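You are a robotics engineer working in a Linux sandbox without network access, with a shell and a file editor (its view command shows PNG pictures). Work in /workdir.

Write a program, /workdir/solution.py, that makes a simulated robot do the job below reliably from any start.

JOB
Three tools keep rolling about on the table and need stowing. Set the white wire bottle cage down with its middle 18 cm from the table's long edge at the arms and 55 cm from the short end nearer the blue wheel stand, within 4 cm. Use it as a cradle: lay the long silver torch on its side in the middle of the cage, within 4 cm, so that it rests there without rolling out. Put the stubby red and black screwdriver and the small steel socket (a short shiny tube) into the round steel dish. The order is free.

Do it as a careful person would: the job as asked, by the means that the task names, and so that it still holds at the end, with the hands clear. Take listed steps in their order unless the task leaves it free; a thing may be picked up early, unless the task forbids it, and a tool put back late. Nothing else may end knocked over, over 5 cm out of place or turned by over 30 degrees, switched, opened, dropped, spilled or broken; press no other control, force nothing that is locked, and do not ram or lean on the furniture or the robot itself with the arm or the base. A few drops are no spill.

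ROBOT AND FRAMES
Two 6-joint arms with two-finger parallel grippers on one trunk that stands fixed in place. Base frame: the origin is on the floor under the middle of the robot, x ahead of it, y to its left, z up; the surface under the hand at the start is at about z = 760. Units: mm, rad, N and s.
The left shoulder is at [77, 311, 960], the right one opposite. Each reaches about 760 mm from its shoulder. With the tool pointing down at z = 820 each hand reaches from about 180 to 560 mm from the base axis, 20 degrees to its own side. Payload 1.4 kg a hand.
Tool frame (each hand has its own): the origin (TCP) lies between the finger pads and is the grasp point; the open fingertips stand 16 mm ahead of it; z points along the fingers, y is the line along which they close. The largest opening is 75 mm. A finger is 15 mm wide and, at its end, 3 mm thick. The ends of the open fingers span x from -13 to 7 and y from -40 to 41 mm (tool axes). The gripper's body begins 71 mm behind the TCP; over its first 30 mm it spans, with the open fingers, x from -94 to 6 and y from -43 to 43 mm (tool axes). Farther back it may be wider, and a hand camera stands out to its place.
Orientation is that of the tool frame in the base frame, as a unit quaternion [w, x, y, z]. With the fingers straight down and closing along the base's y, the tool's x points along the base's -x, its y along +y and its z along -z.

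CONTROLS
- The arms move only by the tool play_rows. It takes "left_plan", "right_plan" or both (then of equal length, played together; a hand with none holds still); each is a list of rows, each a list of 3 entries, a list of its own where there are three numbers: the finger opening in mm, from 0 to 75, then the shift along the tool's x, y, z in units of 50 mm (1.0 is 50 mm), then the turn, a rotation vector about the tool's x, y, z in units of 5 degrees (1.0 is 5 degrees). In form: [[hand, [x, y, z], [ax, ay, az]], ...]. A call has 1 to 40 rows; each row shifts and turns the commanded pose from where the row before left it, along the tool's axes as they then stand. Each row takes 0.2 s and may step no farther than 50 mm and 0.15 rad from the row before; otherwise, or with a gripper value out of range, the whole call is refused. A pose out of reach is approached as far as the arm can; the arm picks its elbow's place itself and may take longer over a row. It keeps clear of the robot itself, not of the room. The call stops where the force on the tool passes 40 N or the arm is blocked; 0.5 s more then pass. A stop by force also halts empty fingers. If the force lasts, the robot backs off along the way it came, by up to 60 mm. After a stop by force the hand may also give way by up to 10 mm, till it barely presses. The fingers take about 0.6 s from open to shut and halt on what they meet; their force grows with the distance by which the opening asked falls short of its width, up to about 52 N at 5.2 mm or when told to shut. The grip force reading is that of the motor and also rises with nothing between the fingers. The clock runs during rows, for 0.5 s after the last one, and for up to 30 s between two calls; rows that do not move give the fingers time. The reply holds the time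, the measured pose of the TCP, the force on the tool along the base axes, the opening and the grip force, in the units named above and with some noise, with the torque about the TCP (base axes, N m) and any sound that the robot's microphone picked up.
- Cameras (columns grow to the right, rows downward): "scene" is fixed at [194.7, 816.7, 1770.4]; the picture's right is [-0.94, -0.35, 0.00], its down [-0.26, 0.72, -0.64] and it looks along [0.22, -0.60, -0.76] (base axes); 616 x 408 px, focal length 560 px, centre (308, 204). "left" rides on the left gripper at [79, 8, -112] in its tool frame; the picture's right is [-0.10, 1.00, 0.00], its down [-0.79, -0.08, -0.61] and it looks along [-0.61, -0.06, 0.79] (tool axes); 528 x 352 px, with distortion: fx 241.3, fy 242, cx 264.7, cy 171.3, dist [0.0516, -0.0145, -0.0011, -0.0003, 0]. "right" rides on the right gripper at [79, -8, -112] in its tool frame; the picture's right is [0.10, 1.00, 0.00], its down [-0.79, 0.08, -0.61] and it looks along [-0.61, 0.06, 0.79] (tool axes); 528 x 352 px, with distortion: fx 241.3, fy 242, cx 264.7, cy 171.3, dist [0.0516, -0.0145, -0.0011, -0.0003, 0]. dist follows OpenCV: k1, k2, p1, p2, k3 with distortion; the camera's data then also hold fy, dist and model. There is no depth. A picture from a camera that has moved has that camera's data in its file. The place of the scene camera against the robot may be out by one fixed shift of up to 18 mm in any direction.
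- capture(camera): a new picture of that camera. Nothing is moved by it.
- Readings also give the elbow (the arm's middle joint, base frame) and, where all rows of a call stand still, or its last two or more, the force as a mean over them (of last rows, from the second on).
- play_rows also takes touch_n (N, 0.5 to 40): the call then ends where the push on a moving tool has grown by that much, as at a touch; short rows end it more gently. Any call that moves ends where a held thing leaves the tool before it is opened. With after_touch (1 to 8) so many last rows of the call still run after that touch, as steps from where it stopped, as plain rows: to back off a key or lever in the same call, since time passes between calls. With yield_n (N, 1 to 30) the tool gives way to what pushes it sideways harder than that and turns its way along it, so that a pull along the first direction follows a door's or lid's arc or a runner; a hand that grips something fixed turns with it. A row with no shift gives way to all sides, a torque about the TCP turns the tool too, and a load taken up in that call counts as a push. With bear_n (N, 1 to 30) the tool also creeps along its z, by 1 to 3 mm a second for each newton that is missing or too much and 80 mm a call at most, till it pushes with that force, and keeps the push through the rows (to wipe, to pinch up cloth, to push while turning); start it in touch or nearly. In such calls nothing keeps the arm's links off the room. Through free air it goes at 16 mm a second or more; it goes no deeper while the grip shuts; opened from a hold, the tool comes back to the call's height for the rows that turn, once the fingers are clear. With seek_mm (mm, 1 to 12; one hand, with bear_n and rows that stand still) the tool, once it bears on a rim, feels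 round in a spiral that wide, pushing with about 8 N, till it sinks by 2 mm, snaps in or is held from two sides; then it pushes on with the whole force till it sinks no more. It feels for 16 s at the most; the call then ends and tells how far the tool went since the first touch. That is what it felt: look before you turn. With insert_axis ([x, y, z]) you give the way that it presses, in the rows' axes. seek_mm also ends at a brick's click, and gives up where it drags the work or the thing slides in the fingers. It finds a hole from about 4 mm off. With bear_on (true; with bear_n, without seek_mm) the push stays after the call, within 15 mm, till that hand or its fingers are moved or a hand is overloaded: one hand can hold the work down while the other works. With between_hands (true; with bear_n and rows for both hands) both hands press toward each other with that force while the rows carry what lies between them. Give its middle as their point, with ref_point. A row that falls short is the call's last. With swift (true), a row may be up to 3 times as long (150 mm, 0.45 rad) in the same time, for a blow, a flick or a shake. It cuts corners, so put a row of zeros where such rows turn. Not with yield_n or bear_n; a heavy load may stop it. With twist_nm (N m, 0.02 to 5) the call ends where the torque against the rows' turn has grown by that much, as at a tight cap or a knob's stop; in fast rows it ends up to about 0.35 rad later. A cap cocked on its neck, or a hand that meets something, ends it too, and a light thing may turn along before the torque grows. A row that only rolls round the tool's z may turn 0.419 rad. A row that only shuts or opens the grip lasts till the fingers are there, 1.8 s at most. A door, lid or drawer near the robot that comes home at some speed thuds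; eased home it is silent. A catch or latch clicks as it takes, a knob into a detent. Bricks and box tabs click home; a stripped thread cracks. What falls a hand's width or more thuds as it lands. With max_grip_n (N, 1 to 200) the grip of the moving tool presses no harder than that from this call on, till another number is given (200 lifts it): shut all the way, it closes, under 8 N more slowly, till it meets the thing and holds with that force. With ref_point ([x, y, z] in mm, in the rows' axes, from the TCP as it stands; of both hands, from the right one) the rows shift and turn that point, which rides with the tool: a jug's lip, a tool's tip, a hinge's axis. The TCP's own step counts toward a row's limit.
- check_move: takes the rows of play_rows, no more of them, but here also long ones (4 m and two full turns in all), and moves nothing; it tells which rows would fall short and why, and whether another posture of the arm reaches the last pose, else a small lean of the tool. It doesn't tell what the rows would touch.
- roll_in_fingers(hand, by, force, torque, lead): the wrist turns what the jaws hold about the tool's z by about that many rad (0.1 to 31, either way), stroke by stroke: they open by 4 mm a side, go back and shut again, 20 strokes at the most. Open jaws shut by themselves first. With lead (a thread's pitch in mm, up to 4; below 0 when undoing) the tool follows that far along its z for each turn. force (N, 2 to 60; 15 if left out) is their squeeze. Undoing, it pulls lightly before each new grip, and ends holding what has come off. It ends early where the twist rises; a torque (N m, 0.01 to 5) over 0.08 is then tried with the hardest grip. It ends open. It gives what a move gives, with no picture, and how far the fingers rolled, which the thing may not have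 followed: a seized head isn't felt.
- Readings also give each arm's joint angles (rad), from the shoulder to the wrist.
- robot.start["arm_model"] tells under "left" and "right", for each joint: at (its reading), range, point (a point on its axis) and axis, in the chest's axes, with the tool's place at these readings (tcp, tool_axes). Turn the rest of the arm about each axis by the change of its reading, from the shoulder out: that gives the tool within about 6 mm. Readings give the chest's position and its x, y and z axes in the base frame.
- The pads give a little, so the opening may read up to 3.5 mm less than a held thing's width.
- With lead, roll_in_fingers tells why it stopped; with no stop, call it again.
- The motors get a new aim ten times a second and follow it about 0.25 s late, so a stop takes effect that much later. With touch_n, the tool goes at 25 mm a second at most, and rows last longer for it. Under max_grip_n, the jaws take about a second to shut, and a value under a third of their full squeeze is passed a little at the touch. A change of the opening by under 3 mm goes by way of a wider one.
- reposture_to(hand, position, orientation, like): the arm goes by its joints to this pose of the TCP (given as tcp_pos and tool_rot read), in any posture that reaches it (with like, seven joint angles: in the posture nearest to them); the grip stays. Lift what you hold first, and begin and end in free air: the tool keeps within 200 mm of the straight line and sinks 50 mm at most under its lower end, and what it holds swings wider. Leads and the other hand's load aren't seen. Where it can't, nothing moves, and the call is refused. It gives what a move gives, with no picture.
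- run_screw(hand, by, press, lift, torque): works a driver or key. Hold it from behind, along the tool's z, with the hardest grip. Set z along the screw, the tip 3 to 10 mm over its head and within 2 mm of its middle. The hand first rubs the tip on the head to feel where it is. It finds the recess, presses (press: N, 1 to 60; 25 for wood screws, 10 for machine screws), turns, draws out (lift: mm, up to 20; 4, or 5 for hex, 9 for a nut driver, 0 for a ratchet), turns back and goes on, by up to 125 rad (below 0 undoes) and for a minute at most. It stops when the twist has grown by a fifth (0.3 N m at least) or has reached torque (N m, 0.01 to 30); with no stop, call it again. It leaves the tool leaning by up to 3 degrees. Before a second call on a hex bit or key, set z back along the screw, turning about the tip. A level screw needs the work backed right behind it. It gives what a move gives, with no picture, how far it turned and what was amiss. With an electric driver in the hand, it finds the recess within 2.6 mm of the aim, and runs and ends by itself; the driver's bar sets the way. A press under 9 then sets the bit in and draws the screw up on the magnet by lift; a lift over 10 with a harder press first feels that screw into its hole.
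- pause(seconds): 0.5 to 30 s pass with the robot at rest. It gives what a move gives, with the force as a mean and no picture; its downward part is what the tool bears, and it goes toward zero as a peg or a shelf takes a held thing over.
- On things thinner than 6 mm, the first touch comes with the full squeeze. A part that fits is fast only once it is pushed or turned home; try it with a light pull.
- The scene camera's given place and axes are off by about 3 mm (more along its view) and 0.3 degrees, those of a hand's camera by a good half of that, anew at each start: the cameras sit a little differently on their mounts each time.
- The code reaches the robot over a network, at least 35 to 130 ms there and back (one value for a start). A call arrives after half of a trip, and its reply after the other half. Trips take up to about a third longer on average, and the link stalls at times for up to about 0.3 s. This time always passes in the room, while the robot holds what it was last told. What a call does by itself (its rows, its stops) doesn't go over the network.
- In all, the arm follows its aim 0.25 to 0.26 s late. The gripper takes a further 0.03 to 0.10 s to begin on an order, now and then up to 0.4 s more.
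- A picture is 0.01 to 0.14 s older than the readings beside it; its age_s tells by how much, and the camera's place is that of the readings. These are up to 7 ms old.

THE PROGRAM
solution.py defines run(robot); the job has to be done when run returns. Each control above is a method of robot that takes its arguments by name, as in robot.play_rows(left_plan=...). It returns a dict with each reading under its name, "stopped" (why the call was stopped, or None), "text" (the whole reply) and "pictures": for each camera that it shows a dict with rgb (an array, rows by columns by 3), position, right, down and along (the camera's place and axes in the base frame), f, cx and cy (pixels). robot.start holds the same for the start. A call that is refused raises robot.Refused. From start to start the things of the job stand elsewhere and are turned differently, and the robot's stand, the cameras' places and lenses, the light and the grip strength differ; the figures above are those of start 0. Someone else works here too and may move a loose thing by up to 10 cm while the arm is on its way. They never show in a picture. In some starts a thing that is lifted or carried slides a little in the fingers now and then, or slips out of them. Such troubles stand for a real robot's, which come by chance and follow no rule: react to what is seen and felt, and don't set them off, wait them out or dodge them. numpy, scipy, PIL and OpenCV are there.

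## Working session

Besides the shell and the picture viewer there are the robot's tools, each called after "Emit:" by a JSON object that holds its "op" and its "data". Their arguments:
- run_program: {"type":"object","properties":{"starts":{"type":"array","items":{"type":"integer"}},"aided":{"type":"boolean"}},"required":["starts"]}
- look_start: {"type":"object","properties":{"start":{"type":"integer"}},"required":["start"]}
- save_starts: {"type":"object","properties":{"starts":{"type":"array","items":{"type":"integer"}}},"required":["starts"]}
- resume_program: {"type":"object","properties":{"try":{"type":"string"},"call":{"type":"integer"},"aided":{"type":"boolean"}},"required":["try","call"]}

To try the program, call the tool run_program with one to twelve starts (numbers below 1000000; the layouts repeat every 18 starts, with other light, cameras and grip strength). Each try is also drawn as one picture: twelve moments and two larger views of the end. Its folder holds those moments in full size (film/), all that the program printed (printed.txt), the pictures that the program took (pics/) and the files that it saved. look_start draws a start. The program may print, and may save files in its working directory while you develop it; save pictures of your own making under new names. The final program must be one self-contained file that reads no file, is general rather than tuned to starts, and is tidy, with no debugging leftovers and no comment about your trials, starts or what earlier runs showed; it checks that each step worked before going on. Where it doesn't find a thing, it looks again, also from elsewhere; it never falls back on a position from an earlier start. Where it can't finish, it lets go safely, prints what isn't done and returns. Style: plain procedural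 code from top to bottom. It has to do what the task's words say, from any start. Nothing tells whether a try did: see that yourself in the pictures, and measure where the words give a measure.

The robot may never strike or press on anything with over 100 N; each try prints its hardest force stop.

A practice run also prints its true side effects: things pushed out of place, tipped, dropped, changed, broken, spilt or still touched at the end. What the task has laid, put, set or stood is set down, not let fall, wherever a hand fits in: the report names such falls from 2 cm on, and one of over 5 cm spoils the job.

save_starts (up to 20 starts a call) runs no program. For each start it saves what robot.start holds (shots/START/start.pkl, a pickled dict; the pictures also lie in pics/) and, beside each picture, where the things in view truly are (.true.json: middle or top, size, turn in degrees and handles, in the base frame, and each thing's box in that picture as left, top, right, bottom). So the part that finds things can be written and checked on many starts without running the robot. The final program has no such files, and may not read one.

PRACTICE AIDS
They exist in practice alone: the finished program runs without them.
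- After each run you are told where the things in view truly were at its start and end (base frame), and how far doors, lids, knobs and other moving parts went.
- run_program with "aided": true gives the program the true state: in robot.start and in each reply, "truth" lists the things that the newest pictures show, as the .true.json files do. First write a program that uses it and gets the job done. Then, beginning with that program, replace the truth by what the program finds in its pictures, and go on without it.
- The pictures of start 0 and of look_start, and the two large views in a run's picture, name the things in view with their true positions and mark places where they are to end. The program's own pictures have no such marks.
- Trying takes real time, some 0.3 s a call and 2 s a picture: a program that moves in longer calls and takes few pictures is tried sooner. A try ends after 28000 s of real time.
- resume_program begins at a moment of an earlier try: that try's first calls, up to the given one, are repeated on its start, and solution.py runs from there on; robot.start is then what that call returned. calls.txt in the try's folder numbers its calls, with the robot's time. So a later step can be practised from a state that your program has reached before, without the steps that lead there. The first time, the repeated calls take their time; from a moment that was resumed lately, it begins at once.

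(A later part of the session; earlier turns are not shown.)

```bash
cd /workdir && cat src/a_head.py src/b_cam.py src/c_table.py src/d_map.py
```

```text
"""Stow three tools: the torch in the bottle cage, the screwdriver and the socket in the dish.

Lengths are in mm and angles in rad, in the robot's base frame unless said otherwise.
A pose is a pair (position, rotation matrix).
"""
import cv2
import numpy as np
from scipy.interpolate import CubicSpline
from scipy.ndimage import map_coordinates
from scipy.optimize import minimize
from scipy.spatial import cKDTree
from scipy.spatial.transform import Rotation

X, Y, Z = np.eye(3)
TABLE_Z = 760.0
GOAL_FROM_END, GOAL_FROM_EDGE = 550.0, 180.0

STATE = {}


# ---------------------------------------------------------------- kinematics

SIDE = {"left": 1.0, "right": -1.0}
DOWN = np.diag([-1.0, 1.0, -1.0])
UPPER_ARM, FOREARM, FOREARM_BEND, WRIST_LINK = 264.0, np.hypot(245, 60), np.arctan2(60, 245), 74.0
WRIST_TO_TCP = np.array([44.0, 0.0, 166.3])
JOINT_LOW = np.array([-2.583, -1.535, 0.035, -1.535, 0.035, -2.059])
JOINT_HIGH = np.array([3.019, 2.059, 3.054, 1.535, 3.106, 2.059])
READ_ROOT = {hand: (np.array([60.0, 300.0 * side, 960.0]), np.eye(3)) for hand, side in SIDE.items()}
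TRUE_ROOT = dict(READ_ROOT)


def turn(axis, angle):
    return cv2.Rodrigues(np.asarray(axis, float) * angle)[0]


def rotvec(rot):
    return Rotation.from_matrix(rot).as_rotvec()


def unit(v):
    return v / np.linalg.norm(v)


def heading(v):
    return np.arctan2(v[1], v[0])


def compose(a, b):
    return a[0] + a[1] @ b[0], a[1] @ b[1]


def inverse(a):
    return -a[1].T @ a[0], a[1].T


def carry(pose, points):
    return points @ pose[1].T + pose[0]


def shifted(pose, shift):
    return pose[0] + shift, pose[1]


def lying(x, y, yaw):
    return np.array([x, y, TABLE_Z]), turn(Z, yaw)


def arm_points(hand, q, root=None):
    """Shoulder, elbow, end of the forearm and wrist centre."""
    fore, pitch = q[1] + q[2] - FOREARM_BEND, q[1] + q[2] + q[3] - np.pi
    links = np.array([[20.0, 0, 0],
                      [UPPER_ARM * np.sin(q[1]), 0, UPPER_ARM * np.cos(q[1])],
                      [FOREARM * np.sin(fore), 0, FOREARM * np.cos(fore)],
                      [-WRIST_LINK * np.sin(pitch), 0, -WRIST_LINK * np.cos(pitch)]])
    return carry(root or TRUE_ROOT[hand], np.cumsum(links, axis=0) @ turn(Z, SIDE[hand] * q[0]))


def forward(hand, q, root=None):
    s, root = SIDE[hand], root or TRUE_ROOT[hand]
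    rot = (root[1] @ turn(Z, -s * q[0]) @ turn(Y, q[1] + q[2] + q[3] - np.pi)
           @ turn(X, s * (q[4] - np.pi / 2)) @ turn(Z, s * q[5]) @ DOWN)
    return arm_points(hand, q, root)[-1] + rot @ WRIST_TO_TCP, rot


def solve_joints(hand, pose, root=None):
    """Joint angles for a tool pose, whatever their limits; None beyond the arm's length."""
    s, pose = SIDE[hand], compose(inverse(root or TRUE_ROOT[hand]), pose)
    wrist = pose[0] - pose[1] @ WRIST_TO_TCP
    yaw = heading(wrist)
    m = turn(Z, -yaw) @ pose[1] @ DOWN
    pitch = np.arctan2(m[0, 2], m[2, 2])
    out = np.hypot(wrist[0], wrist[1]) - 20 + WRIST_LINK * np.sin(pitch)
    up = wrist[2] + WRIST_LINK * np.cos(pitch)
    cosine = (out ** 2 + up ** 2 - UPPER_ARM ** 2 - FOREARM ** 2) / (2 * UPPER_ARM * FOREARM)
    if abs(cosine) > 1:
        return None
    bend = np.arccos(cosine)
    shoulder = np.arctan2(out, up) - np.arctan2(FOREARM * np.sin(bend), UPPER_ARM + FOREARM * cosine)
    elbow = bend + FOREARM_BEND
    return np.array([-s * yaw, shoulder, elbow, pitch + np.pi - shoulder - elbow,
                     np.pi / 2 - s * np.arcsin(np.clip(m[1, 2], -1, 1)), s * np.arctan2(m[1, 0], m[1, 1])])


# ---------------------------------------------------------------- pictures

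def lens(picture):
    matrix = np.array([[picture["f"], 0, picture["cx"]],
                       [0, picture.get("fy", picture["f"]), picture["cy"]], [0, 0, 1.0]])
    return {"matrix": matrix, "dist": np.array(picture.get("dist", np.zeros(5)), float),
            "shape": np.shape(picture["rgb"])[:2]}


def project(view, points):
    return pixels_of(view, (points - view["pose"][0]) @ view["pose"][1])


def pixels_of(view, local):
    """Pixels of points in the camera's axes; those behind or far beside it land outside the picture."""
    depth = np.maximum(local[..., 2], 1e-3)
    x, y = np.clip(local[..., 0] / depth, -1.6, 1.6), np.clip(local[..., 1] / depth, -1.6, 1.6)
    k1, k2, p1, p2, k3 = view["dist"].tolist()
    r2 = x * x + y * y
    gain = 1 + r2 * (k1 + r2 * (k2 + r2 * k3))
    u = x * gain + 2 * p1 * x * y + p2 * (r2 + 2 * x * x)
    v = y * gain + 2 * p2 * x * y + p1 * (r2 + 2 * y * y)
    (fx, _, cx), (_, fy, cy), _ = view["matrix"].tolist()
    return np.stack([fx * u + cx, fy * v + cy], -1)


def rays(view, pixels):
    flat = cv2.undistortPoints(np.asarray(pixels, float).reshape(-1, 1, 2), view["matrix"], view["dist"])
    return np.c_[flat.reshape(-1, 2), np.ones(len(flat))]


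def on_table(pose, local_rays):
    """Where rays from a camera at this pose meet the plane of the table top."""
    d = local_rays @ pose[1].T
    return pose[0][:2] + d[:, :2] * ((TABLE_Z - pose[0][2]) / np.minimum(d[:, 2], -1e-3))[:, None]


def is_steep(view, points):
    """Whether the camera looks down on points steeply enough to make much of them."""
    sight = view["pose"][0] - points
    return 3.2 * sight[..., 2] > np.linalg.norm(sight, axis=-1)


def level_grid(corner, size, step, z=TABLE_Z):
    xs, ys = corner[0] + step * np.arange(size[0]), corner[1] + step * np.arange(size[1])
    return np.stack(np.broadcast_arrays(xs[None, :], ys[:, None], z), -1)


def sample(image, pixels):
    return cv2.remap(image, pixels.astype(np.float32), None, cv2.INTER_LINEAR)


def blur(image, sigma):
    return cv2.GaussianBlur(image, (0, 0), sigma)


def disc(radius):
    return cv2.getStructuringElement(cv2.MORPH_ELLIPSE, (2 * radius + 1, 2 * radius + 1))


# ---------------------------------------------------------------- the table

def bright_edges(view):
    """Points on the table's plane where something darker borders on the light top, and their normals."""
    grid = level_grid((-500, -1500), (540, 750), 4.0)
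    pixels = project(view, grid)
    seen = (cv2.erode(sample(view["free"], pixels), disc(2)) > 0.99) & is_steep(view, grid)
    light = blur(sample(np.log(view["grey"] + 10), pixels), 1.0)
    gx, gy = cv2.Sobel(light, -1, 1, 0), cv2.Sobel(light, -1, 0, 1)
    edge = cv2.Canny((gx * 1000).astype(np.int16), (gy * 1000).astype(np.int16), 120, 240, L2gradient=True)
    top = np.log(np.percentile(view["grey"], 85) + 10)
    keep = (edge > 0) & seen & (cv2.dilate(light, disc(3)) > top - 0.3)
    normals = np.c_[gx[keep], gy[keep]]
    return grid[keep][:, :2], normals / np.linalg.norm(normals, axis=1, keepdims=True)


def best_line(points, normals, normal, low, high):
    """Offset and members of the best filled line with this normal."""
    offset = points @ normal
    facing = normals @ normal > 0.97
    count, bins = np.histogram(offset[facing], np.arange(low, high, 2.0))
    best = bins[np.convolve(count, [1, 2, 2, 1], "same").argmax()]
    return facing & (np.abs(offset - best) < 4.5)


def find_corners(view):
    """Corners of the long edge at the arms, each as the rows (point, along the edge, into the table)
    together with the length of that edge in view."""
    points, normals = bright_edges(view)
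    tried = [np.array([np.cos(a), np.sin(a)]) for a in np.radians(np.arange(-100, 100, 0.5))]
    front = points[max((best_line(points, normals, n, 80, 700) for n in tried), key=np.sum)]
    if len(front) < 50:
        return []
    middle = front.mean(0)
    inward = np.linalg.svd(front - middle, full_matrices=False)[2][1]
    inward = inward * np.sign(inward @ middle)
    steps, corners = np.arange(0, 451, 10), []
    near = np.abs((points - middle) @ inward - 225) < 225
    for along in (np.array([inward[1], -inward[0]]), np.array([-inward[1], inward[0]])):
        first, last = np.percentile(front @ along, [3, 98])
        end = points[near][best_line(points[near], normals[near], along, first - 500, first + 20)] - middle
        if len(end) >= 8:
            corner = middle + along * np.median(end @ along)
            line = np.c_[corner + np.outer(steps[1:] - 5, inward), np.full(len(steps) - 1, TABLE_Z)]
            in_view = sample(view["free"], project(view, line)[None])[0] > 0.9
            if in_view[:8].sum() >= 4 and (np.histogram(end @ inward, steps)[0] > 0)[in_view].mean() > 0.6:
                corners.append((np.array([corner, along, inward]), last - corner @ along))
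    return corners


def find_stand(view):
    """The place of the blue wheel stand, known by its large foot; None if it is not in view."""
    low, step = np.array([0.0, -1500.0]), 10.0
    colour = np.log(blur(view["rgb"].astype(np.float32), 1.0) + 15)
    blueness = (colour[..., 2] - colour[..., 0]) * view["free"]
    blueness -= np.median(blueness[view["free"] > 0])
    blue = sample(blueness, project(view, level_grid(low, (180, 300), step))) > 0.3
    _, _, sizes, middles = cv2.connectedComponentsWithStats(cv2.erode(blue.astype(np.uint8), disc(5)))
    return low + step * middles[1 + sizes[1:, cv2.CC_STAT_AREA].argmax()] if len(sizes) > 1 else None


def inside_table(points):
    """How far points lie inside the two edges at the known corner."""
    corner, along, inward = STATE["table"]
    return np.minimum((points[..., :2] - corner) @ along, (points[..., :2] - corner) @ inward)


def table_point(from_end, from_edge):
    corner, along, inward = STATE["table"]
    return corner + from_end * along + from_edge * inward


# ---------------------------------------------------------------- self-calibration on the wood grain
#
# The joints read some degrees off and the scene camera stands off its given place. Matching the
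# grain of the table top between pictures tells where each picture was truly taken from.

GRAIN_CORNER, GRAIN_SIZE, GRAIN_STEP = np.array([40.0, -680.0]), (540, 850), 2.0
PATCH = 12
SCENE_DOUBT = np.array([12.0, 12.0, 12.0, 0.006, 0.006, 0.006])
JOINT_PLAY = np.radians([0.15, 0.2, 0.2, 0.25, 0.25, 0.25])
# An arm's errors: its six joints, the shift of its camera, and the shift and the tilt of its root.
ARM_DOUBT = np.r_[np.radians([0.4, 0.5, 0.4, 3.0, 3.0, 3.0]), 1.8, 1.8, 1.0, 20.0, 20.0, 20.0, 0.005, 0.005]
ARM_USUAL = np.r_[np.zeros(13), -0.015]
TRIMMED_AT, TRIM_DOUBT = np.array([0.0, 0.0, 2.0, 1.14, np.pi / 2, 0.0]), 2.5


def sag(q):
    upper, fore = np.sin(q[1]), np.sin(q[1] + q[2] - FOREARM_BEND)
    return np.array([0, 0.009 * upper + 0.005 * fore, 0.007 * fore, 0, 0, 0])


def root_pose(hand, errors):
    return READ_ROOT[hand][0] + errors[9:12], turn([errors[12], errors[13], 0], 1.0)


def camera_pose(view, errors):
    """Pose of a camera, given the errors of its arm or of its own place and turn."""
    hand = view["camera"]
    if hand == "scene":
        return view["given"][0] + errors[:3], turn(errors[3:6], 1.0) @ view["given"][1]
    tool = forward(hand, view["joints"] + errors[:6], root_pose(hand, errors))
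    return compose(tool, shifted(STATE["mount"][hand], errors[6:9]))


def trim_miss(hand, errors):
    """How far the TCP lies from its reading in the middle of the arm's range, where it is trimmed to be right."""
    true = forward(hand, TRIMMED_AT + sag(TRIMMED_AT) + errors[:6], root_pose(hand, errors))
    return true[0] - forward(hand, TRIMMED_AT, READ_ROOT[hand])[0]


def wood_grain(view):
    """Top view of the grain at even contrast, and the mask of the bare wood."""
    grid = level_grid(GRAIN_CORNER, GRAIN_SIZE, GRAIN_STEP)
    pixels = project(view, grid)
    light = np.log(view["grey"] + 10)
    light = sample(blur(light, 0.9) if view["pose"][0][2] < TABLE_Z + 300 else light, pixels)
    wood = (sample(view["free"], pixels) > 0.99) & is_steep(view, grid) & (inside_table(grid) > -10)
    if wood.sum() < 2000:
        return None, None
    wood &= light > np.percentile(light[wood], 70) - 0.6
    wood = cv2.erode(wood.astype(np.float32), disc(3))

    def mean(image, sigma):
        return blur(image * wood, sigma) / (blur(wood, sigma) + 1e-3)

    grain = (mean(light, 0.8) - mean(light, 4.0)) * wood
    return grain / np.sqrt(mean(grain ** 2, 6.0) + 0.004 ** 2), wood > 0


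def match_grain(view, other, reach):
    """Rays to the same spots of the table in two views, or None."""
    share = cv2.blur((view["wood"] & other["wood"]).astype(np.float32), (2 * PATCH + 1,) * 2)
    spots = np.argwhere(share[PATCH:-PATCH:9, PATCH:-PATCH:9] > 0.65) * 9 + PATCH
    padded = np.pad(other["grain"], reach)
    pairs = []
    for y, x in spots[::len(spots) // 250 + 1]:
        patch = view["grain"][y - PATCH:y + PATCH + 1, x - PATCH:x + PATCH + 1]
        area = padded[y - PATCH:y + PATCH + 2 * reach + 1, x - PATCH:x + PATCH + 2 * reach + 1]
        fit = cv2.matchTemplate(area, patch, cv2.TM_CCORR) / ((patch ** 2).sum() + 100)
        _, peak, _, (i, j) = cv2.minMaxLoc(fit)
        if peak > 0.33 and 0 < i < 2 * reach and 0 < j < 2 * reach:
            di = (fit[j, i + 1] - fit[j, i - 1]) / (4 * peak - 2 * fit[j, i + 1] - 2 * fit[j, i - 1] + 1e-6)
            dj = (fit[j + 1, i] - fit[j - 1, i]) / (4 * peak - 2 * fit[j + 1, i] - 2 * fit[j - 1, i] + 1e-6)
            pairs.append((x, y, x + i + di - reach, y + j + dj - reach))
    if len(pairs) < 15:
        return None
    pairs = np.array(pairs)
    agree = cv2.findHomography(pairs[:, :2], pairs[:, 2:], cv2.RANSAC, 0.9)[1].ravel() > 0
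    if agree.sum() < max(15, 0.3 * len(pairs)):
        return None
    pairs = pairs[agree][::agree.sum() // 70 + 1]
    found = []
    for v, cells in ((view, pairs[:, :2]), (other, pairs[:, 2:])):
        points = np.c_[GRAIN_CORNER + GRAIN_STEP * cells, np.full(len(cells), TABLE_Z)]
        found.append(carry(inverse(v["grain pose"]), points))
    return found


def link_view(index, reach):
    """Match a view with the scene picture and with the hand pictures that overlap it most."""
    views = STATE["views"]
    view = views[index]
    STATE["links"] = [link for link in STATE["links"] if link[0] != index]
    shared = [(view["wood"] & other["wood"]).sum() for other in views[1:index]]
    for k in [0] + list(np.argsort(shared)[::-1][:3] + 1):
        found = match_grain(view, views[k], reach)
        if found:
            STATE["links"].append((index, k, *found))


def adjust(rounds=2):
    """Least squares for the errors of both arms and of each view."""
    views, size = STATE["views"], len(ARM_DOUBT)
    x = np.concatenate([STATE["errors"][hand] for hand in SIDE] + [view["error"] for view in views])
    arms = {hand: np.arange(size) + k * size for k, hand in enumerate(SIDE)}
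    doubt = np.r_[ARM_DOUBT, ARM_DOUBT, SCENE_DOUBT, np.tile(JOINT_PLAY, len(views) - 1)]
    usual = np.concatenate([ARM_USUAL, ARM_USUAL, np.zeros(6)] + [sag(view["joints"]) for view in views[1:]])
    prior, columns = np.eye(len(x)), [2 * size + np.arange(6)]
    for k, view in enumerate(views[1:], 1):
        prior[columns[0] + 6 * k, arms[view["camera"]][:6]] = -1
        columns.append(np.r_[columns[0] + 6 * k, arms[view["camera"]][6:]])
    prior, usual = prior / doubt[:, None], usual / doubt

    def nudged(c):
        return x[c] + np.vstack([np.zeros(len(c)), 1e-5 * np.eye(len(c))])

    def add(both, values, weight):
        change = (values[1:] - values[0]) / 1e-5
        np.add.at(normal, np.ix_(both, both), (change * weight) @ change.T)
        np.add.at(slope, both, (change * weight) @ values[0])

    for _ in range(rounds):
        normal, slope = prior.T @ prior, prior.T @ (prior @ x - usual)
        for hand, c in arms.items():
            add(c, np.array([trim_miss(hand, errors) for errors in nudged(c)]), 1 / TRIM_DOUBT ** 2)
        poses = [[camera_pose(view, errors) for errors in nudged(c)] for view, c in zip(views, columns)]
        for a, b, rays_a, rays_b in STATE["links"]:
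            hits_a = np.array([on_table(pose, rays_a).ravel() for pose in poses[a]])
            hits_b = np.array([on_table(pose, rays_b).ravel() for pose in poses[b]])
            misses = np.vstack([hits_a - hits_b[0], hits_a[0] - hits_b[1:]])
            blurring = 2.0 if b == 0 else np.repeat(np.hypot(rays_a[:, 2], rays_b[:, 2]), 2) / 350
            add(np.r_[columns[a], columns[b]], misses, 1 / (blurring ** 2 + misses[0] ** 2 / (1 + np.median(misses[0] ** 2))))
        x = x - np.linalg.solve(normal, slope)
    for hand, c in arms.items():
        STATE["errors"][hand], TRUE_ROOT[hand] = x[c], root_pose(hand, x[c])
    for view, c in zip(views, columns):
        view["error"], view["pose"] = x[c][:6], camera_pose(view, x[c])


def lay_grain(view):
    view["grain"], view["wood"] = wood_grain(view)
    view["grain pose"] = view["pose"]
    return view["grain"] is not None


def calibrate_with(view):
    """Tie a hand picture to the earlier ones and renew what is known of that arm's errors."""
    if lay_grain(view):
        STATE["views"].append(view)
        for reach in (32, 10):
            link_view(len(STATE["views"]) - 1, reach)
            adjust()
            drift = np.linalg.norm(rotvec(view["pose"][1] @ view["grain pose"][1].T))
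            if drift < 0.015 or not lay_grain(view):
                break
        if view["grain"] is None:
            STATE["views"].pop()
            STATE["links"] = [link for link in STATE["links"] if link[0] < len(STATE["views"])]
    STATE["offset"][view["camera"]] = view["error"] - sag(view["joints"])


def make_view(camera, picture):
    axes = np.array([picture["right"], picture["down"], picture["along"]], float).T
    view = {"camera": camera, "rgb": np.asarray(picture["rgb"])}
    view["given"] = np.array(picture["position"], float), Rotation.from_matrix(axes).as_matrix()
    view.update(STATE["lens"].setdefault(camera, lens(picture)))
    view["grey"] = view["rgb"].astype(np.float32).mean(2)
    if camera == "scene":
        view["error"] = STATE["views"][0]["error"] if STATE["views"] else np.zeros(6)
        view["pose"] = camera_pose(view, view["error"])
    else:
        STATE["mount"].setdefault(camera, compose(inverse(read_pose(camera)), view["given"]))
        view["joints"] = solve_joints(camera, compose(view["given"], inverse(STATE["mount"][camera])), READ_ROOT[camera])
        if view["joints"] is None:
            view["joints"] = read_joints(camera)
        view["error"] = STATE["errors"][camera][:6] + sag(view["joints"])
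        view["pose"] = camera_pose(view, np.r_[view["error"], STATE["errors"][camera][6:]])
    view["clear"] = unhidden(view)
    view["free"] = view["clear"] * masked(view, load_solids())
    return view


def masked(view, solids):
    """Mask of what some convex solids leave in view."""
    free = np.ones(view["shape"], np.float32)
    for solid in solids:
        ahead = solid[carry(inverse(view["pose"]), solid)[:, 2] > 20]
        if len(ahead) > len(solid) / 2:
            cv2.fillConvexPoly(free, cv2.convexHull(project(view, ahead).astype(np.int32)), 0)
    return cv2.erode(free, disc(4), borderValue=0)


def own_solids(opening):
    """What a hand's camera sees of that hand."""
    return hand_solids(opening)[:3]


def slices(name, pose, swell=1.0):
    """A solid thing as convex parts."""
    points = carry(pose, SKIN[name] * [swell ** 0.3, swell, swell])
    return [points] if name == "dish" else [points[k:k + 24] for k in range(0, len(points) - 12, 12)]


def load_solids(tool=None):
    """Slices of the solid thing that a hand holds, at this tool pose or else where it is."""
    load = STATE["load"]
    if not load or load["name"] not in PROFILE:
        return []
    return slices(load["name"], compose(tool or tool_pose(load["hand"]), load["grip"]), 1.15)


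def unhidden(view):
    """Mask of what the robot's own hands and arms leave in view."""
    solids = [box_corners(BEAM * [1, 0.1, 1]) + y * Y for y in np.arange(-387, 388, 86)]
    for hand in SIDE:
        if hand == view["camera"]:
            tool = forward(hand, view["joints"] + view["error"])
            solids += [carry(tool, part) for part in own_solids(finger_gap(hand))]
        else:
            solids += [carry(tool_pose(hand), part) for part in hand_solids(finger_gap(hand))]
            solids += arm_solids(hand, true_joints(hand))
    return masked(view, solids)


def look(camera):
    view = make_view(camera, STATE["robot"].capture(camera=camera)["pictures"][camera])
    if camera in SIDE:
        calibrate_with(view)
    return dict(view)
```

```bash
cd /workdir && cat src/e_body.py src/f_shapes.py src/g_plan.py
```

```text
# ---------------------------------------------------------------- the robot's body

FINGER_Z = np.array([-71.0, -53.0, -45.0, -36.0, -25.0, -12.0, 0.0, 16.0])
FINGER_BACK = np.array([-94.0, -94.0, -94.0, -64.0, -46.0, -32.0, -20.0, -7.0])
FINGER_THICK = np.array([25.0, 23.5, 20.0, 16.5, 12.0, 6.8, 4.8, 3.0])
FINGER_FRONT = 7.0
PALM = np.array([[-94.0, -46.0, -101.0], [7.0, 46.0, -58.0]])
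MOTOR = np.array([[-78.0, -34.0, -215.0], [-10.0, 34.0, -101.0]])
CAMERA_ARM = np.array([[-10.0, -24.0, -146.0], [106.0, 24.0, -104.0]])
BEAM = np.array([[-82.0, -434.0, 792.0], [165.0, 434.0, 858.0]])
MAST = np.array([[-95.0, -45.0, 0.0], [0.0, 45.0, 2000.0]])
ARM_FEET = [np.array([[15.0, y - 45, 858.0], [105.0, y + 45, 1000.0]]) for y in (300, -300)]


def read_pose(hand):
    reading = STATE["reading"]
    return (np.array(reading[hand + "_tcp_pos"], float),
            Rotation.from_quat(np.roll(reading[hand + "_tool_rot"], -1)).as_matrix())


def read_joints(hand):
    return np.delete(STATE["reading"][hand + "_joint angles"], 2)


def true_joints(hand):
    return read_joints(hand) + STATE["offset"][hand] + sag(read_joints(hand))


def as_read(hand, q):
    return q - STATE["offset"][hand] - sag(q)


def tool_pose(hand):
    return forward(hand, true_joints(hand))


def finger_gap(hand):
    return STATE["reading"][hand + "_finger_gap"]


def box_corners(box):
    return np.array([[x, y, z] for x in box[:, 0] for y in box[:, 1] for z in box[:, 2]])


def box_distance(points, box):
    beyond = np.maximum(box[0] - points, points - box[1])
    return np.linalg.norm(np.maximum(beyond, 0), axis=-1) + np.minimum(beyond.max(-1), 0)


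def hand_solids(opening):
    """Corner points of the two fingers, the palm, the motor and the camera, in tool axes."""
    front, inner = np.full(len(FINGER_Z), FINGER_FRONT), np.full(len(FINGER_Z), opening / 2)
    finger = np.vstack([np.c_[x, y, FINGER_Z] for x in (front, FINGER_BACK) for y in (inner, inner + FINGER_THICK)])
    return [finger, finger * [1, -1, 1], box_corners(PALM), box_corners(MOTOR), box_corners(CAMERA_ARM)]


def arm_solids(hand, q):
    joints, cube = arm_points(hand, q), box_corners(np.array([[-42.0] * 3, [42.0] * 3]))
    return [np.vstack([a + cube, b + cube]) for a, b in zip(joints, joints[1:])]


def arm_balls(hand, q):
    """The arm's links as rows of (x, y, z, radius)."""
    joints = arm_points(hand, q)
    points = np.vstack([np.linspace(a, b, 5) for a, b in zip(joints, joints[1:])])
    return np.c_[points, np.full(len(points), 52.0)]


def hand_distance(points, opening):
    """Distance of points, in tool axes, from the hand."""
    x, y, z = points[:, 0], np.abs(points[:, 1]) - opening / 2, points[:, 2]
    beyond = np.c_[np.maximum(x - FINGER_FRONT, 0.7 * (np.interp(z, FINGER_Z, FINGER_BACK) - x)),
                   np.maximum(-y, 0.93 * (y - np.interp(z, FINGER_Z, FINGER_THICK))),
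                   np.maximum(z - FINGER_Z[-1], FINGER_Z[0] - z)]
    finger = np.linalg.norm(np.maximum(beyond, 0), axis=1) + np.minimum(beyond.max(1), 0)
    return np.min([finger] + [box_distance(points, box) for box in (PALM, MOTOR, CAMERA_ARM)], axis=0)



# ---------------------------------------------------------------- the things
#
# The torch, the screwdriver and the socket have their own x along their axis, with the origin in
# the middle. The cage and the dish have theirs on the table under their middle, with z up.

THINGS = ("dish", "screwdriver", "torch", "cage", "socket")
HOLDER = {"screwdriver": "dish", "socket": "dish", "torch": "cage"}
WIRE = 2.5
CAGE_WING = np.array([[-36, 8.5, 4.5], [-53, 11.7, 6], [-59.5, 25.1, 14], [-60.6, 37.8, 34], [-51.4, 39.5, 47],
                      [-28, 37.9, 56], [5.5, 35.3, 62], [42, 33.2, 65.5], [58.5, 35.9, 62], [69.3, 39.3, 44.5],
                      [69.5, 31, 19.5], [60, 13, 6], [37.5, 8, 4], [1.5, 8.5, 3.5], [-29.5, 8, 3.5]])
CAGE_TOE = np.array([[-45, 8, 5.5], [-60, 8, 6], [-68.5, 8, 9.5], [-73, 8.5, 23.5], [-71, 0, 42.5]])
# A straight wire rolls between the fingers, so the cage is held by a flat bend: its point, its normal and a cost.
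CAGE_BENDS = [((-72, 0, 33), (1, 0, -0.07), 0.0),
              ((60, 37, 58), (-0.2, 1, 0.09), 0.8), ((60, -37, 58), (0.2, 1, -0.09), 0.8),
              ((-53, 39, 45), (0.22, 1, -0.27), 1.2), ((-53, -39, 45), (-0.22, 1, 0.27), 1.2)]
DISH_FLOOR, DISH_FLOOR_RADIUS, DISH_RIM, DISH_RIM_RADIUS = 14.0, 62.0, 42.0, 73.5
PROFILE = {"torch": np.array([[-82, 14.5], [24, 14.5], [41, 22], [82, 22]]),
           "screwdriver": np.array([[-46, 6], [-43, 13], [-37, 17], [-20, 16.5], [-5, 12.5], [6, 13], [7, 2.7], [47, 2.7]]),
           "socket": np.array([[-14, 9.0], [14, 9]])}
RESTS = {"cage": [(np.zeros(3), np.eye(3)), (4.2 * Z, turn(X, 0.545)), (4.2 * Z, turn(X, -0.545))],
         "dish": [(np.zeros(3), np.eye(3))],
         "torch": [(19.6 * Z, turn(Y, -0.061))],
         "screwdriver": [(13.6 * Z, turn(Y, 0.1))],
         "socket": [(14 * Z, turn(Y, -np.pi / 2)), (9 * Z, np.eye(3))]}


def bent_wire(knots, step):
    """Points and directions along a wire and along its mirror image in y."""
    length = np.r_[0, np.cumsum(np.linalg.norm(np.diff(knots, axis=0), axis=1))]
    curve, at = CubicSpline(length, knots), np.linspace(0, length[-1], int(length[-1] / step))
    return [np.vstack([part, part * [1, -1, 1]]) for part in (curve(at), curve(at, 1))]


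def cage_wires(step):
    return [np.vstack(parts) for parts in zip(bent_wire(CAGE_WING, step), bent_wire(CAGE_TOE, step))]


def circle(radius, count):
    angles = np.arange(count) * 2 * np.pi / count
    return radius * np.c_[np.cos(angles), np.sin(angles), np.zeros(count)]


def skin(name):
    """Points on a thing's surface; on the cage, along the middle of its wires."""
    if name == "cage":
        return cage_wires(4.0)[0]
    if name == "dish":
        wall = np.linspace([DISH_FLOOR_RADIUS, DISH_FLOOR], [DISH_RIM_RADIUS, DISH_RIM], 3)
        return np.vstack([circle(radius, 90) + height * Z for radius, height in wall])
    along, radius = PROFILE[name].T
    return np.vstack([np.roll(circle(np.interp(x, along, radius), 12), 1, axis=1) + x * X
                      for x in np.linspace(along[0], along[-1], int(np.ptp(along) / 6) + 1)])


SKIN = {name: skin(name) for name in RESTS}


def resting(name, x, y, yaw, rest=0, floor=0.0):
    return shifted(compose(lying(x, y, yaw), RESTS[name][rest]), floor * Z)


def floor_at(name, places):
    """How far above the table a thing would rest at these places, be they in the cage or the dish."""
    holder = STATE["things"].get(HOLDER.get(name))
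    if holder is None:
        return np.zeros(places.shape[:-1])
    radius, height = (42.0, 4.0) if name == "torch" else (DISH_FLOOR_RADIUS, DISH_FLOOR)
    return height * (np.linalg.norm(places[..., :2] - holder[0][:2], axis=-1) < radius)


def settled(name, pose):
    """The way of resting that is nearest to a pose."""
    rests = [resting(name, *pose[0][:2], heading(pose[1][:, 0]), rest, floor_at(name, pose[0]))
             for rest in range(len(RESTS[name]))]
    if name == "cage":
        return min(rests, key=lambda rest: abs(rest[1][2, 1] - pose[1][2, 1]))
    return min(rests, key=lambda rest: stands_upright(rest) != stands_upright(pose))


def stands_upright(pose):
    return abs(pose[1][2, 0]) > 0.7


def holds(name, pose):
    """Where a thing may be pinched: a point, the line along which the fingers close, how far ahead
    of the TCP the point is to lie, the width there, a cost for a poor hold, and how the thing turns
    as the fingers shut. The light cage tilts till the pinched bend lies flat between them."""
    axis = pose[1][:, 0]
    if name == "cage":
        tilts = [(bend, angle) for bend in CAGE_BENDS for angle in (0.0, 0.25, 0.5) if bend[0][1] or not angle]
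        tilts = [(*bend, angle, turn(axis, -angle * np.sign(bend[0][1]))) for bend, angle in tilts]
        return [(carry(pose, np.array(point)), side * tilt @ pose[1] @ unit(np.array(normal)), 0.0, 2 * WIRE,
                 cost + 2 * angle, tilt) for point, normal, cost, angle, tilt in tilts for side in (1, -1)]
    places = {"torch": [(66.0, 2.0, 44.0, 0.0), (66.0, 8.0, 44.0, 0.5), (75.0, 2.0, 44.0, 0.3), (-22.0, 6.0, 29.0, 1.0)],
              "screwdriver": [(-26.0, 5.0, 34.0, 0.0)],
              "socket": [(0.0, 7.0 if stands_upright(pose) else 10.0, 18.0, 0.0)]}[name]
    across = unit(np.cross(axis, X if stands_upright(pose) else Z))
    return [(pose[0] + at * axis, turn(axis, roll) @ across, *rest, np.eye(3))
            for at, *rest in places for roll in np.radians(np.arange(0, 360, 12))]


# ---------------------------------------------------------------- clearance and planning

CLUTTER_FROM, CLUTTER_HEIGHT = 300.0, 45.0
PARKED = np.array([-0.6, 0.05, 1.65, 1.34, np.pi / 2, 0.0])
STAND_OFF = 90.0
FINGER_PLAY = (30.0, 19.0, 10.0)
HOVER = {"cage": 35.0, "torch": 75.0, "screwdriver": 45.0, "socket": 45.0}
BODY_SKIN = np.vstack([np.stack(np.meshgrid(*[np.linspace(a, b, int((b - a) / 25) + 2) for a, b in box.T]), -1)
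                       .reshape(-1, 3) for box in (PALM, MOTOR, CAMERA_ARM)])


def other(hand):
    return "left" if hand == "right" else "right"


def joint_room(hand, q):
    """How far the nearest joint is from its limit; a nearly straight elbow counts as one."""
    if q is None:
        return -1.0
    read = as_read(hand, q)
    return min((read - JOINT_LOW).min(), (JOINT_HIGH - read).min(), read[2] - FOREARM_BEND - 0.25)


def scenery(things):
    """The things' surfaces as one cloud of points."""
    return np.vstack([carry(pose, SKIN[name]) for name, pose in things.items()] + [-1000 * Z])


def known_things(*without):
    return {name: pose for name, pose in STATE["things"].items() if name not in without}


def in_dish(point):
    dish = STATE["things"].get("dish")
    return dish is not None and np.linalg.norm((point - dish[0])[:2]) < DISH_FLOOR_RADIUS


def gaps(hand, q, opening, points, rival):
    """Free space round the hand: above the table, to the things, to the robot and to the clutter."""
    tool = forward(hand, q)
    body = carry(tool, BODY_SKIN)
    fingers = carry(tool, np.vstack(hand_solids(opening)[:2]))
    both, arm = np.vstack([body, fingers]), arm_balls(hand, q)[5:]
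    local = carry(inverse(tool), points[np.linalg.norm(points - tool[0] + 50 * tool[1][:, 2], axis=1) < 190])
    robot = min(*[box_distance(both, box).min() for box in (BEAM, MAST, *ARM_FEET)],
                *[(box_distance(arm[:, :3], box) - arm[:, 3]).min() for box in (BEAM, MAST)],
                rival.query(np.vstack([both[::4], arm[:, :3]]))[0].min() - 90)
    corner, _, inward = STATE["table"]
    clutter = np.maximum(CLUTTER_FROM - (body[:, :2] - corner) @ inward, body[:, 2] - TABLE_Z - CLUTTER_HEIGHT)
    return np.array([min(fingers[:, 2].min() - DISH_FLOOR * in_dish(tool[0]), body[:, 2].min() - 12) - TABLE_Z,
                     hand_distance(local, opening).min() - WIRE if len(local) else 100.0, robot, clutter.min()])


def arm_tree(hand, q):
    return cKDTree(np.vstack([arm_balls(hand, q)[:, :3], carry(forward(hand, q), BODY_SKIN[::6])]))


PARKED_ARM = {hand: arm_tree(hand, PARKED) for hand in SIDE}


def load_gaps(name, pose, tree):
    """Free space round a thing: above the table, to the other things and to the robot."""
    points = carry(pose, SKIN[name])
    return np.array([points[:, 2].min() - TABLE_Z, tree.query(points[::2], distance_upper_bound=80)[0].min(),
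                     box_distance(points, BEAM).min()]).clip(max=80)


def backed_off(tool, distance):
    return shifted(tool, -distance * tool[1][:, 2])


def posture_cost(hand, tool, rise):
    """How awkward it is to work at a pose and to come and go there; infinite out of reach."""
    room = joint_room(hand, solve_joints(hand, tool))
    if room > 0.06:
        room = min([room] + [joint_room(hand, solve_joints(hand, pose)) + 0.03
                             for pose in (backed_off(tool, STAND_OFF), shifted(tool, rise * Z))])
    if room < 0.06:
        return np.inf
    return np.arccos(-tool[1][2, 2].clip(-1, 1)) ** 2 + 2 * tool[1][2, 1] ** 2 + 8 * max(0.35 - room, 0) ** 2


def crowding_cost(hand, way, opening, points):
    """How tight it is for the hand along a row of poses; infinite where it would touch."""
    least = np.full(4, np.inf)
    for tool in way:
        q = solve_joints(hand, tool)
        if q is None:
            return np.inf
        least = np.minimum(least, gaps(hand, q, opening, points, PARKED_ARM[other(hand)]))
        if (least < [1.0, 2.0, 6.0, 0.0]).any():
            return np.inf
    return np.sum([0.4, 3.0, 1.0, 0.5] * np.maximum(1 - least / [5.0, 13.0, 25.0, 20.0], 0) ** 2)


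def grasps(name, pose):
    """Tool poses that pinch a thing, each with the thing's pose once held, the width and the cost of that hold."""
    for point, y, ahead, width, cost, tilt in holds(name, pose):
        for pitch in np.radians(np.arange(-60, 61, 10)):
            z = turn(y, pitch) @ unit(y * y[2] - Z + 1e-9)
            if z[2] < -0.4 and abs(y[2]) < 0.9:
                yield (point - ahead * z, np.c_[np.cross(y, z), y, z]), compose((point, tilt), shifted(pose, -point)), width, cost


def tool_poses(name, goal, grip):
    """Tool poses that bring a held thing to its goal. A round thing may be spun about its axis."""
    if name not in PROFILE:
        return [compose(goal, inverse(grip))]
    axis, poses = goal[1][:, 0], []
    if stands_upright(goal):
        return [compose((goal[0], turn(axis, a) @ goal[1]), inverse(grip)) for a in np.radians(np.arange(0, 360, 30))]
    closing = compose(goal, inverse(grip))[1][:, 1]
    for across in (unit(np.cross(Z, axis)), unit(np.cross(axis, Z))):
        spin = np.arctan2(np.cross(closing, across) @ axis, closing @ across)
        for lean in (0.0, -0.15, 0.15, -0.3, 0.3):
            poses.append(compose((goal[0], turn(axis, spin + lean) @ goal[1]), inverse(grip)))
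    return [pose for pose in poses if pose[1][2, 2] < -0.4]


def best_opening(pick, tool, pose, others):
    """The cost of lifting or lowering a thing at its pose and of coming or going with open fingers,
    and the opening that suits the place best."""
    hand, width = pick["hand"], pick["width"]
    holding_cost = crowding_cost(hand, [shifted(tool, rise * Z) for rise in (12, 25, 40)], width, others)
    points = np.vstack([others, carry(pose, SKIN[pick["name"]])])
    way, best = [backed_off(tool, back) for back in (0, 12, 25, 45, STAND_OFF)], (np.inf, width + FINGER_PLAY[-1])
    for play in FINGER_PLAY:
        if best[0] > 0.1 and holding_cost < np.inf:
            best = min(best, (crowding_cost(hand, way, width + play, points), width + play))
    return max(best[0], holding_cost), best[1]


def repeat_cost(hand, tool):
    """A grasp that has been tried in vain gives way to a different one."""
    apart = [pose_gap(tool, pick["tool"]) for pick in STATE["tried"] if pick["hand"] == hand]
    return sum(shift < 25 and angle < 0.6 for shift, angle in apart)


def pick_options(name):
    """All ways to grasp a thing, the cheapest first."""
    pose, others, options = STATE["things"][name], scenery(known_things(name)), []
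    for tool, held, width, lever in grasps(name, pose):
        for hand in SIDE:
            pick = {"name": name, "hand": hand, "tool": tool, "grip": compose(inverse(tool), held), "width": width}
            cost = lever + posture_cost(hand, tool, HOVER[name] / 2)
            if cost < np.inf:
                crowding, opening = best_opening(pick, tool, pose, others)
                if crowding < np.inf:
                    options.append({**pick, "opening": opening, "cost": cost + crowding + repeat_cost(hand, tool)})
    return sorted(options, key=lambda option: option["cost"])


def effort(start, end):
    shift, angle = pose_gap(start, end)
    return min(shift, HOVER["torch"] + 25) / 200 + 0.15 * angle


def best_place(pick, goals, others, bound=np.inf):
    """The cheapest way under the bound to set a grasped thing down at one of the goals, which are
    pairs of cost and pose: (cost, tool pose, opening), or None."""
    name, best = pick["name"], None
    options = [(cost + posture_cost(pick["hand"], tool, HOVER[name]) + effort(pick["tool"], tool), tool)
               for cost, goal in goals if cost < bound for tool in tool_poses(name, goal, pick["grip"])]
    for cost, tool in sorted(options, key=lambda option: option[0]):
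        if cost >= bound:
            break
        crowding, opening = best_opening(pick, tool, compose(tool, pick["grip"]), others)
        if cost + crowding < bound:
            bound, best = cost + crowding, (cost + crowding, tool, opening)
    return best


def best_move(picks, goals, others, patience=40):
    """The cheapest pick that also lets the thing be set down: (whole cost, pick), or None."""
    best, floor = None, min([cost for cost, _ in goals] + [np.inf])
    for pick in picks:
        bound = best[0] if best else np.inf
        if pick["cost"] + floor >= bound or patience == 0:
            break
        place = best_place(pick, goals, others, bound - pick["cost"])
        if place:
            best = pick["cost"] + place[0], pick
        patience -= best is not None
    return best


# ---------------------------------------------------------------- where the things are to go

TORCH_IN_CAGE = np.array([21.0, 0.0, 25.5]), turn(Y, -0.04)
SECOND_MOVE = 2.5


def cage_goal():
    return table_point(GOAL_FROM_END, GOAL_FROM_EDGE)


def torch_goals(cage):
    return [(0.0, compose(cage, TORCH_IN_CAGE))]


def torch_move(cage, picks):
    return best_move(picks, torch_goals(cage), scenery({**known_things("torch"), "cage": cage}), 25)


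def cage_goals():
    """The cage at its place, turned so that the torch can be laid in afterwards, or at least nearer to that."""
    others = cKDTree(scenery(known_things("cage")))
    picks = pick_options("torch") if "torch" in STATE["things"] else []
    goals, torch_costs = [], []
    for yaw in np.radians(np.arange(0, 360, 12)):
        spots = []
        for shift in np.vstack([np.zeros(3), circle(18.0, 6)]):
            cage = lying(*(cage_goal() + shift[:2]), yaw)
            gap = load_gaps("cage", cage, others)[1]
            if gap > 6:
                spots.append((np.linalg.norm(shift) / 20 + 3 * max(1 - gap / 30, 0) ** 2, cage))
        if spots:
            goals.append(min(spots, key=lambda spot: spot[0]))
            torch_costs.append((torch_move(goals[-1][1], picks) or [20.0])[0])
    return [(cost + min(torch_cost + (SECOND_MOVE + pose_gap(cage, turned)[1]) * (turned is not cage)
                        for torch_cost, (_, turned) in zip(torch_costs, goals)), cage) for cost, cage in goals]


def dish_goals(name, upright):
    """Places on the dish's floor, clear of its wall and of what lies in it."""
    middle, others = STATE["things"]["dish"][0], cKDTree(scenery(known_things(name)))
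    if name == "screwdriver":
        poses = [resting(name, *(middle + turn(Z, yaw) @ [5, side, 0])[:2], yaw, 0, DISH_FLOOR)
                 for yaw in np.radians(np.arange(0, 360, 20)) for side in (-13, 13)]
    elif upright:
        poses = [resting(name, *(middle + shift)[:2], 0, 0, DISH_FLOOR) for shift in circle(29.0, 10)]
    else:
        poses = [resting(name, *(middle + shift)[:2], yaw, 1, DISH_FLOOR)
                 for shift in circle(29.0, 6) for yaw in np.radians(np.arange(0, 360, 45))]
    spaces = [load_gaps(name, pose, others)[1] for pose in poses]
    return [(2 * max(1 - gap / 16, 0) ** 2, pose) for gap, pose in zip(spaces, poses) if gap > 3]


def spare_goals(name, pose):
    """Free places on the table, clear of the cage's goal, for a thing that can't go to its own at once."""
    taken = np.r_[cage_goal(), TABLE_Z] + np.vstack([circle(radius, 40) for radius in (30, 70, 100)])
    others = cKDTree(np.vstack([scenery(known_things(name))] + [taken] * (name != "cage")))
    rest = int(name == "socket" and not stands_upright(pose))
    goals = []
    for from_end in range(250, 1100, 50):
        for from_edge in (110, 150, 190):
            spot = table_point(from_end, from_edge)
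            far = np.linalg.norm(spot - pose[0][:2])
            stretch = min(abs(np.linalg.norm(spot - root[0][:2]) - 400) for root in READ_ROOT.values())
            goals += [(far / 200 + stretch / 100, resting(name, *spot, yaw, rest))
                      for yaw in np.radians(np.arange(0, 360, 20)) if far < 350]
    return [(cost, goal) for cost, goal in goals if load_gaps(name, goal, others)[1] > 28]


def goals_of(name, pose):
    if name == "cage":
        return cage_goals()
    if name == "torch":
        return torch_goals(STATE["things"]["cage"])
    return dish_goals(name, stands_upright(pose))
```

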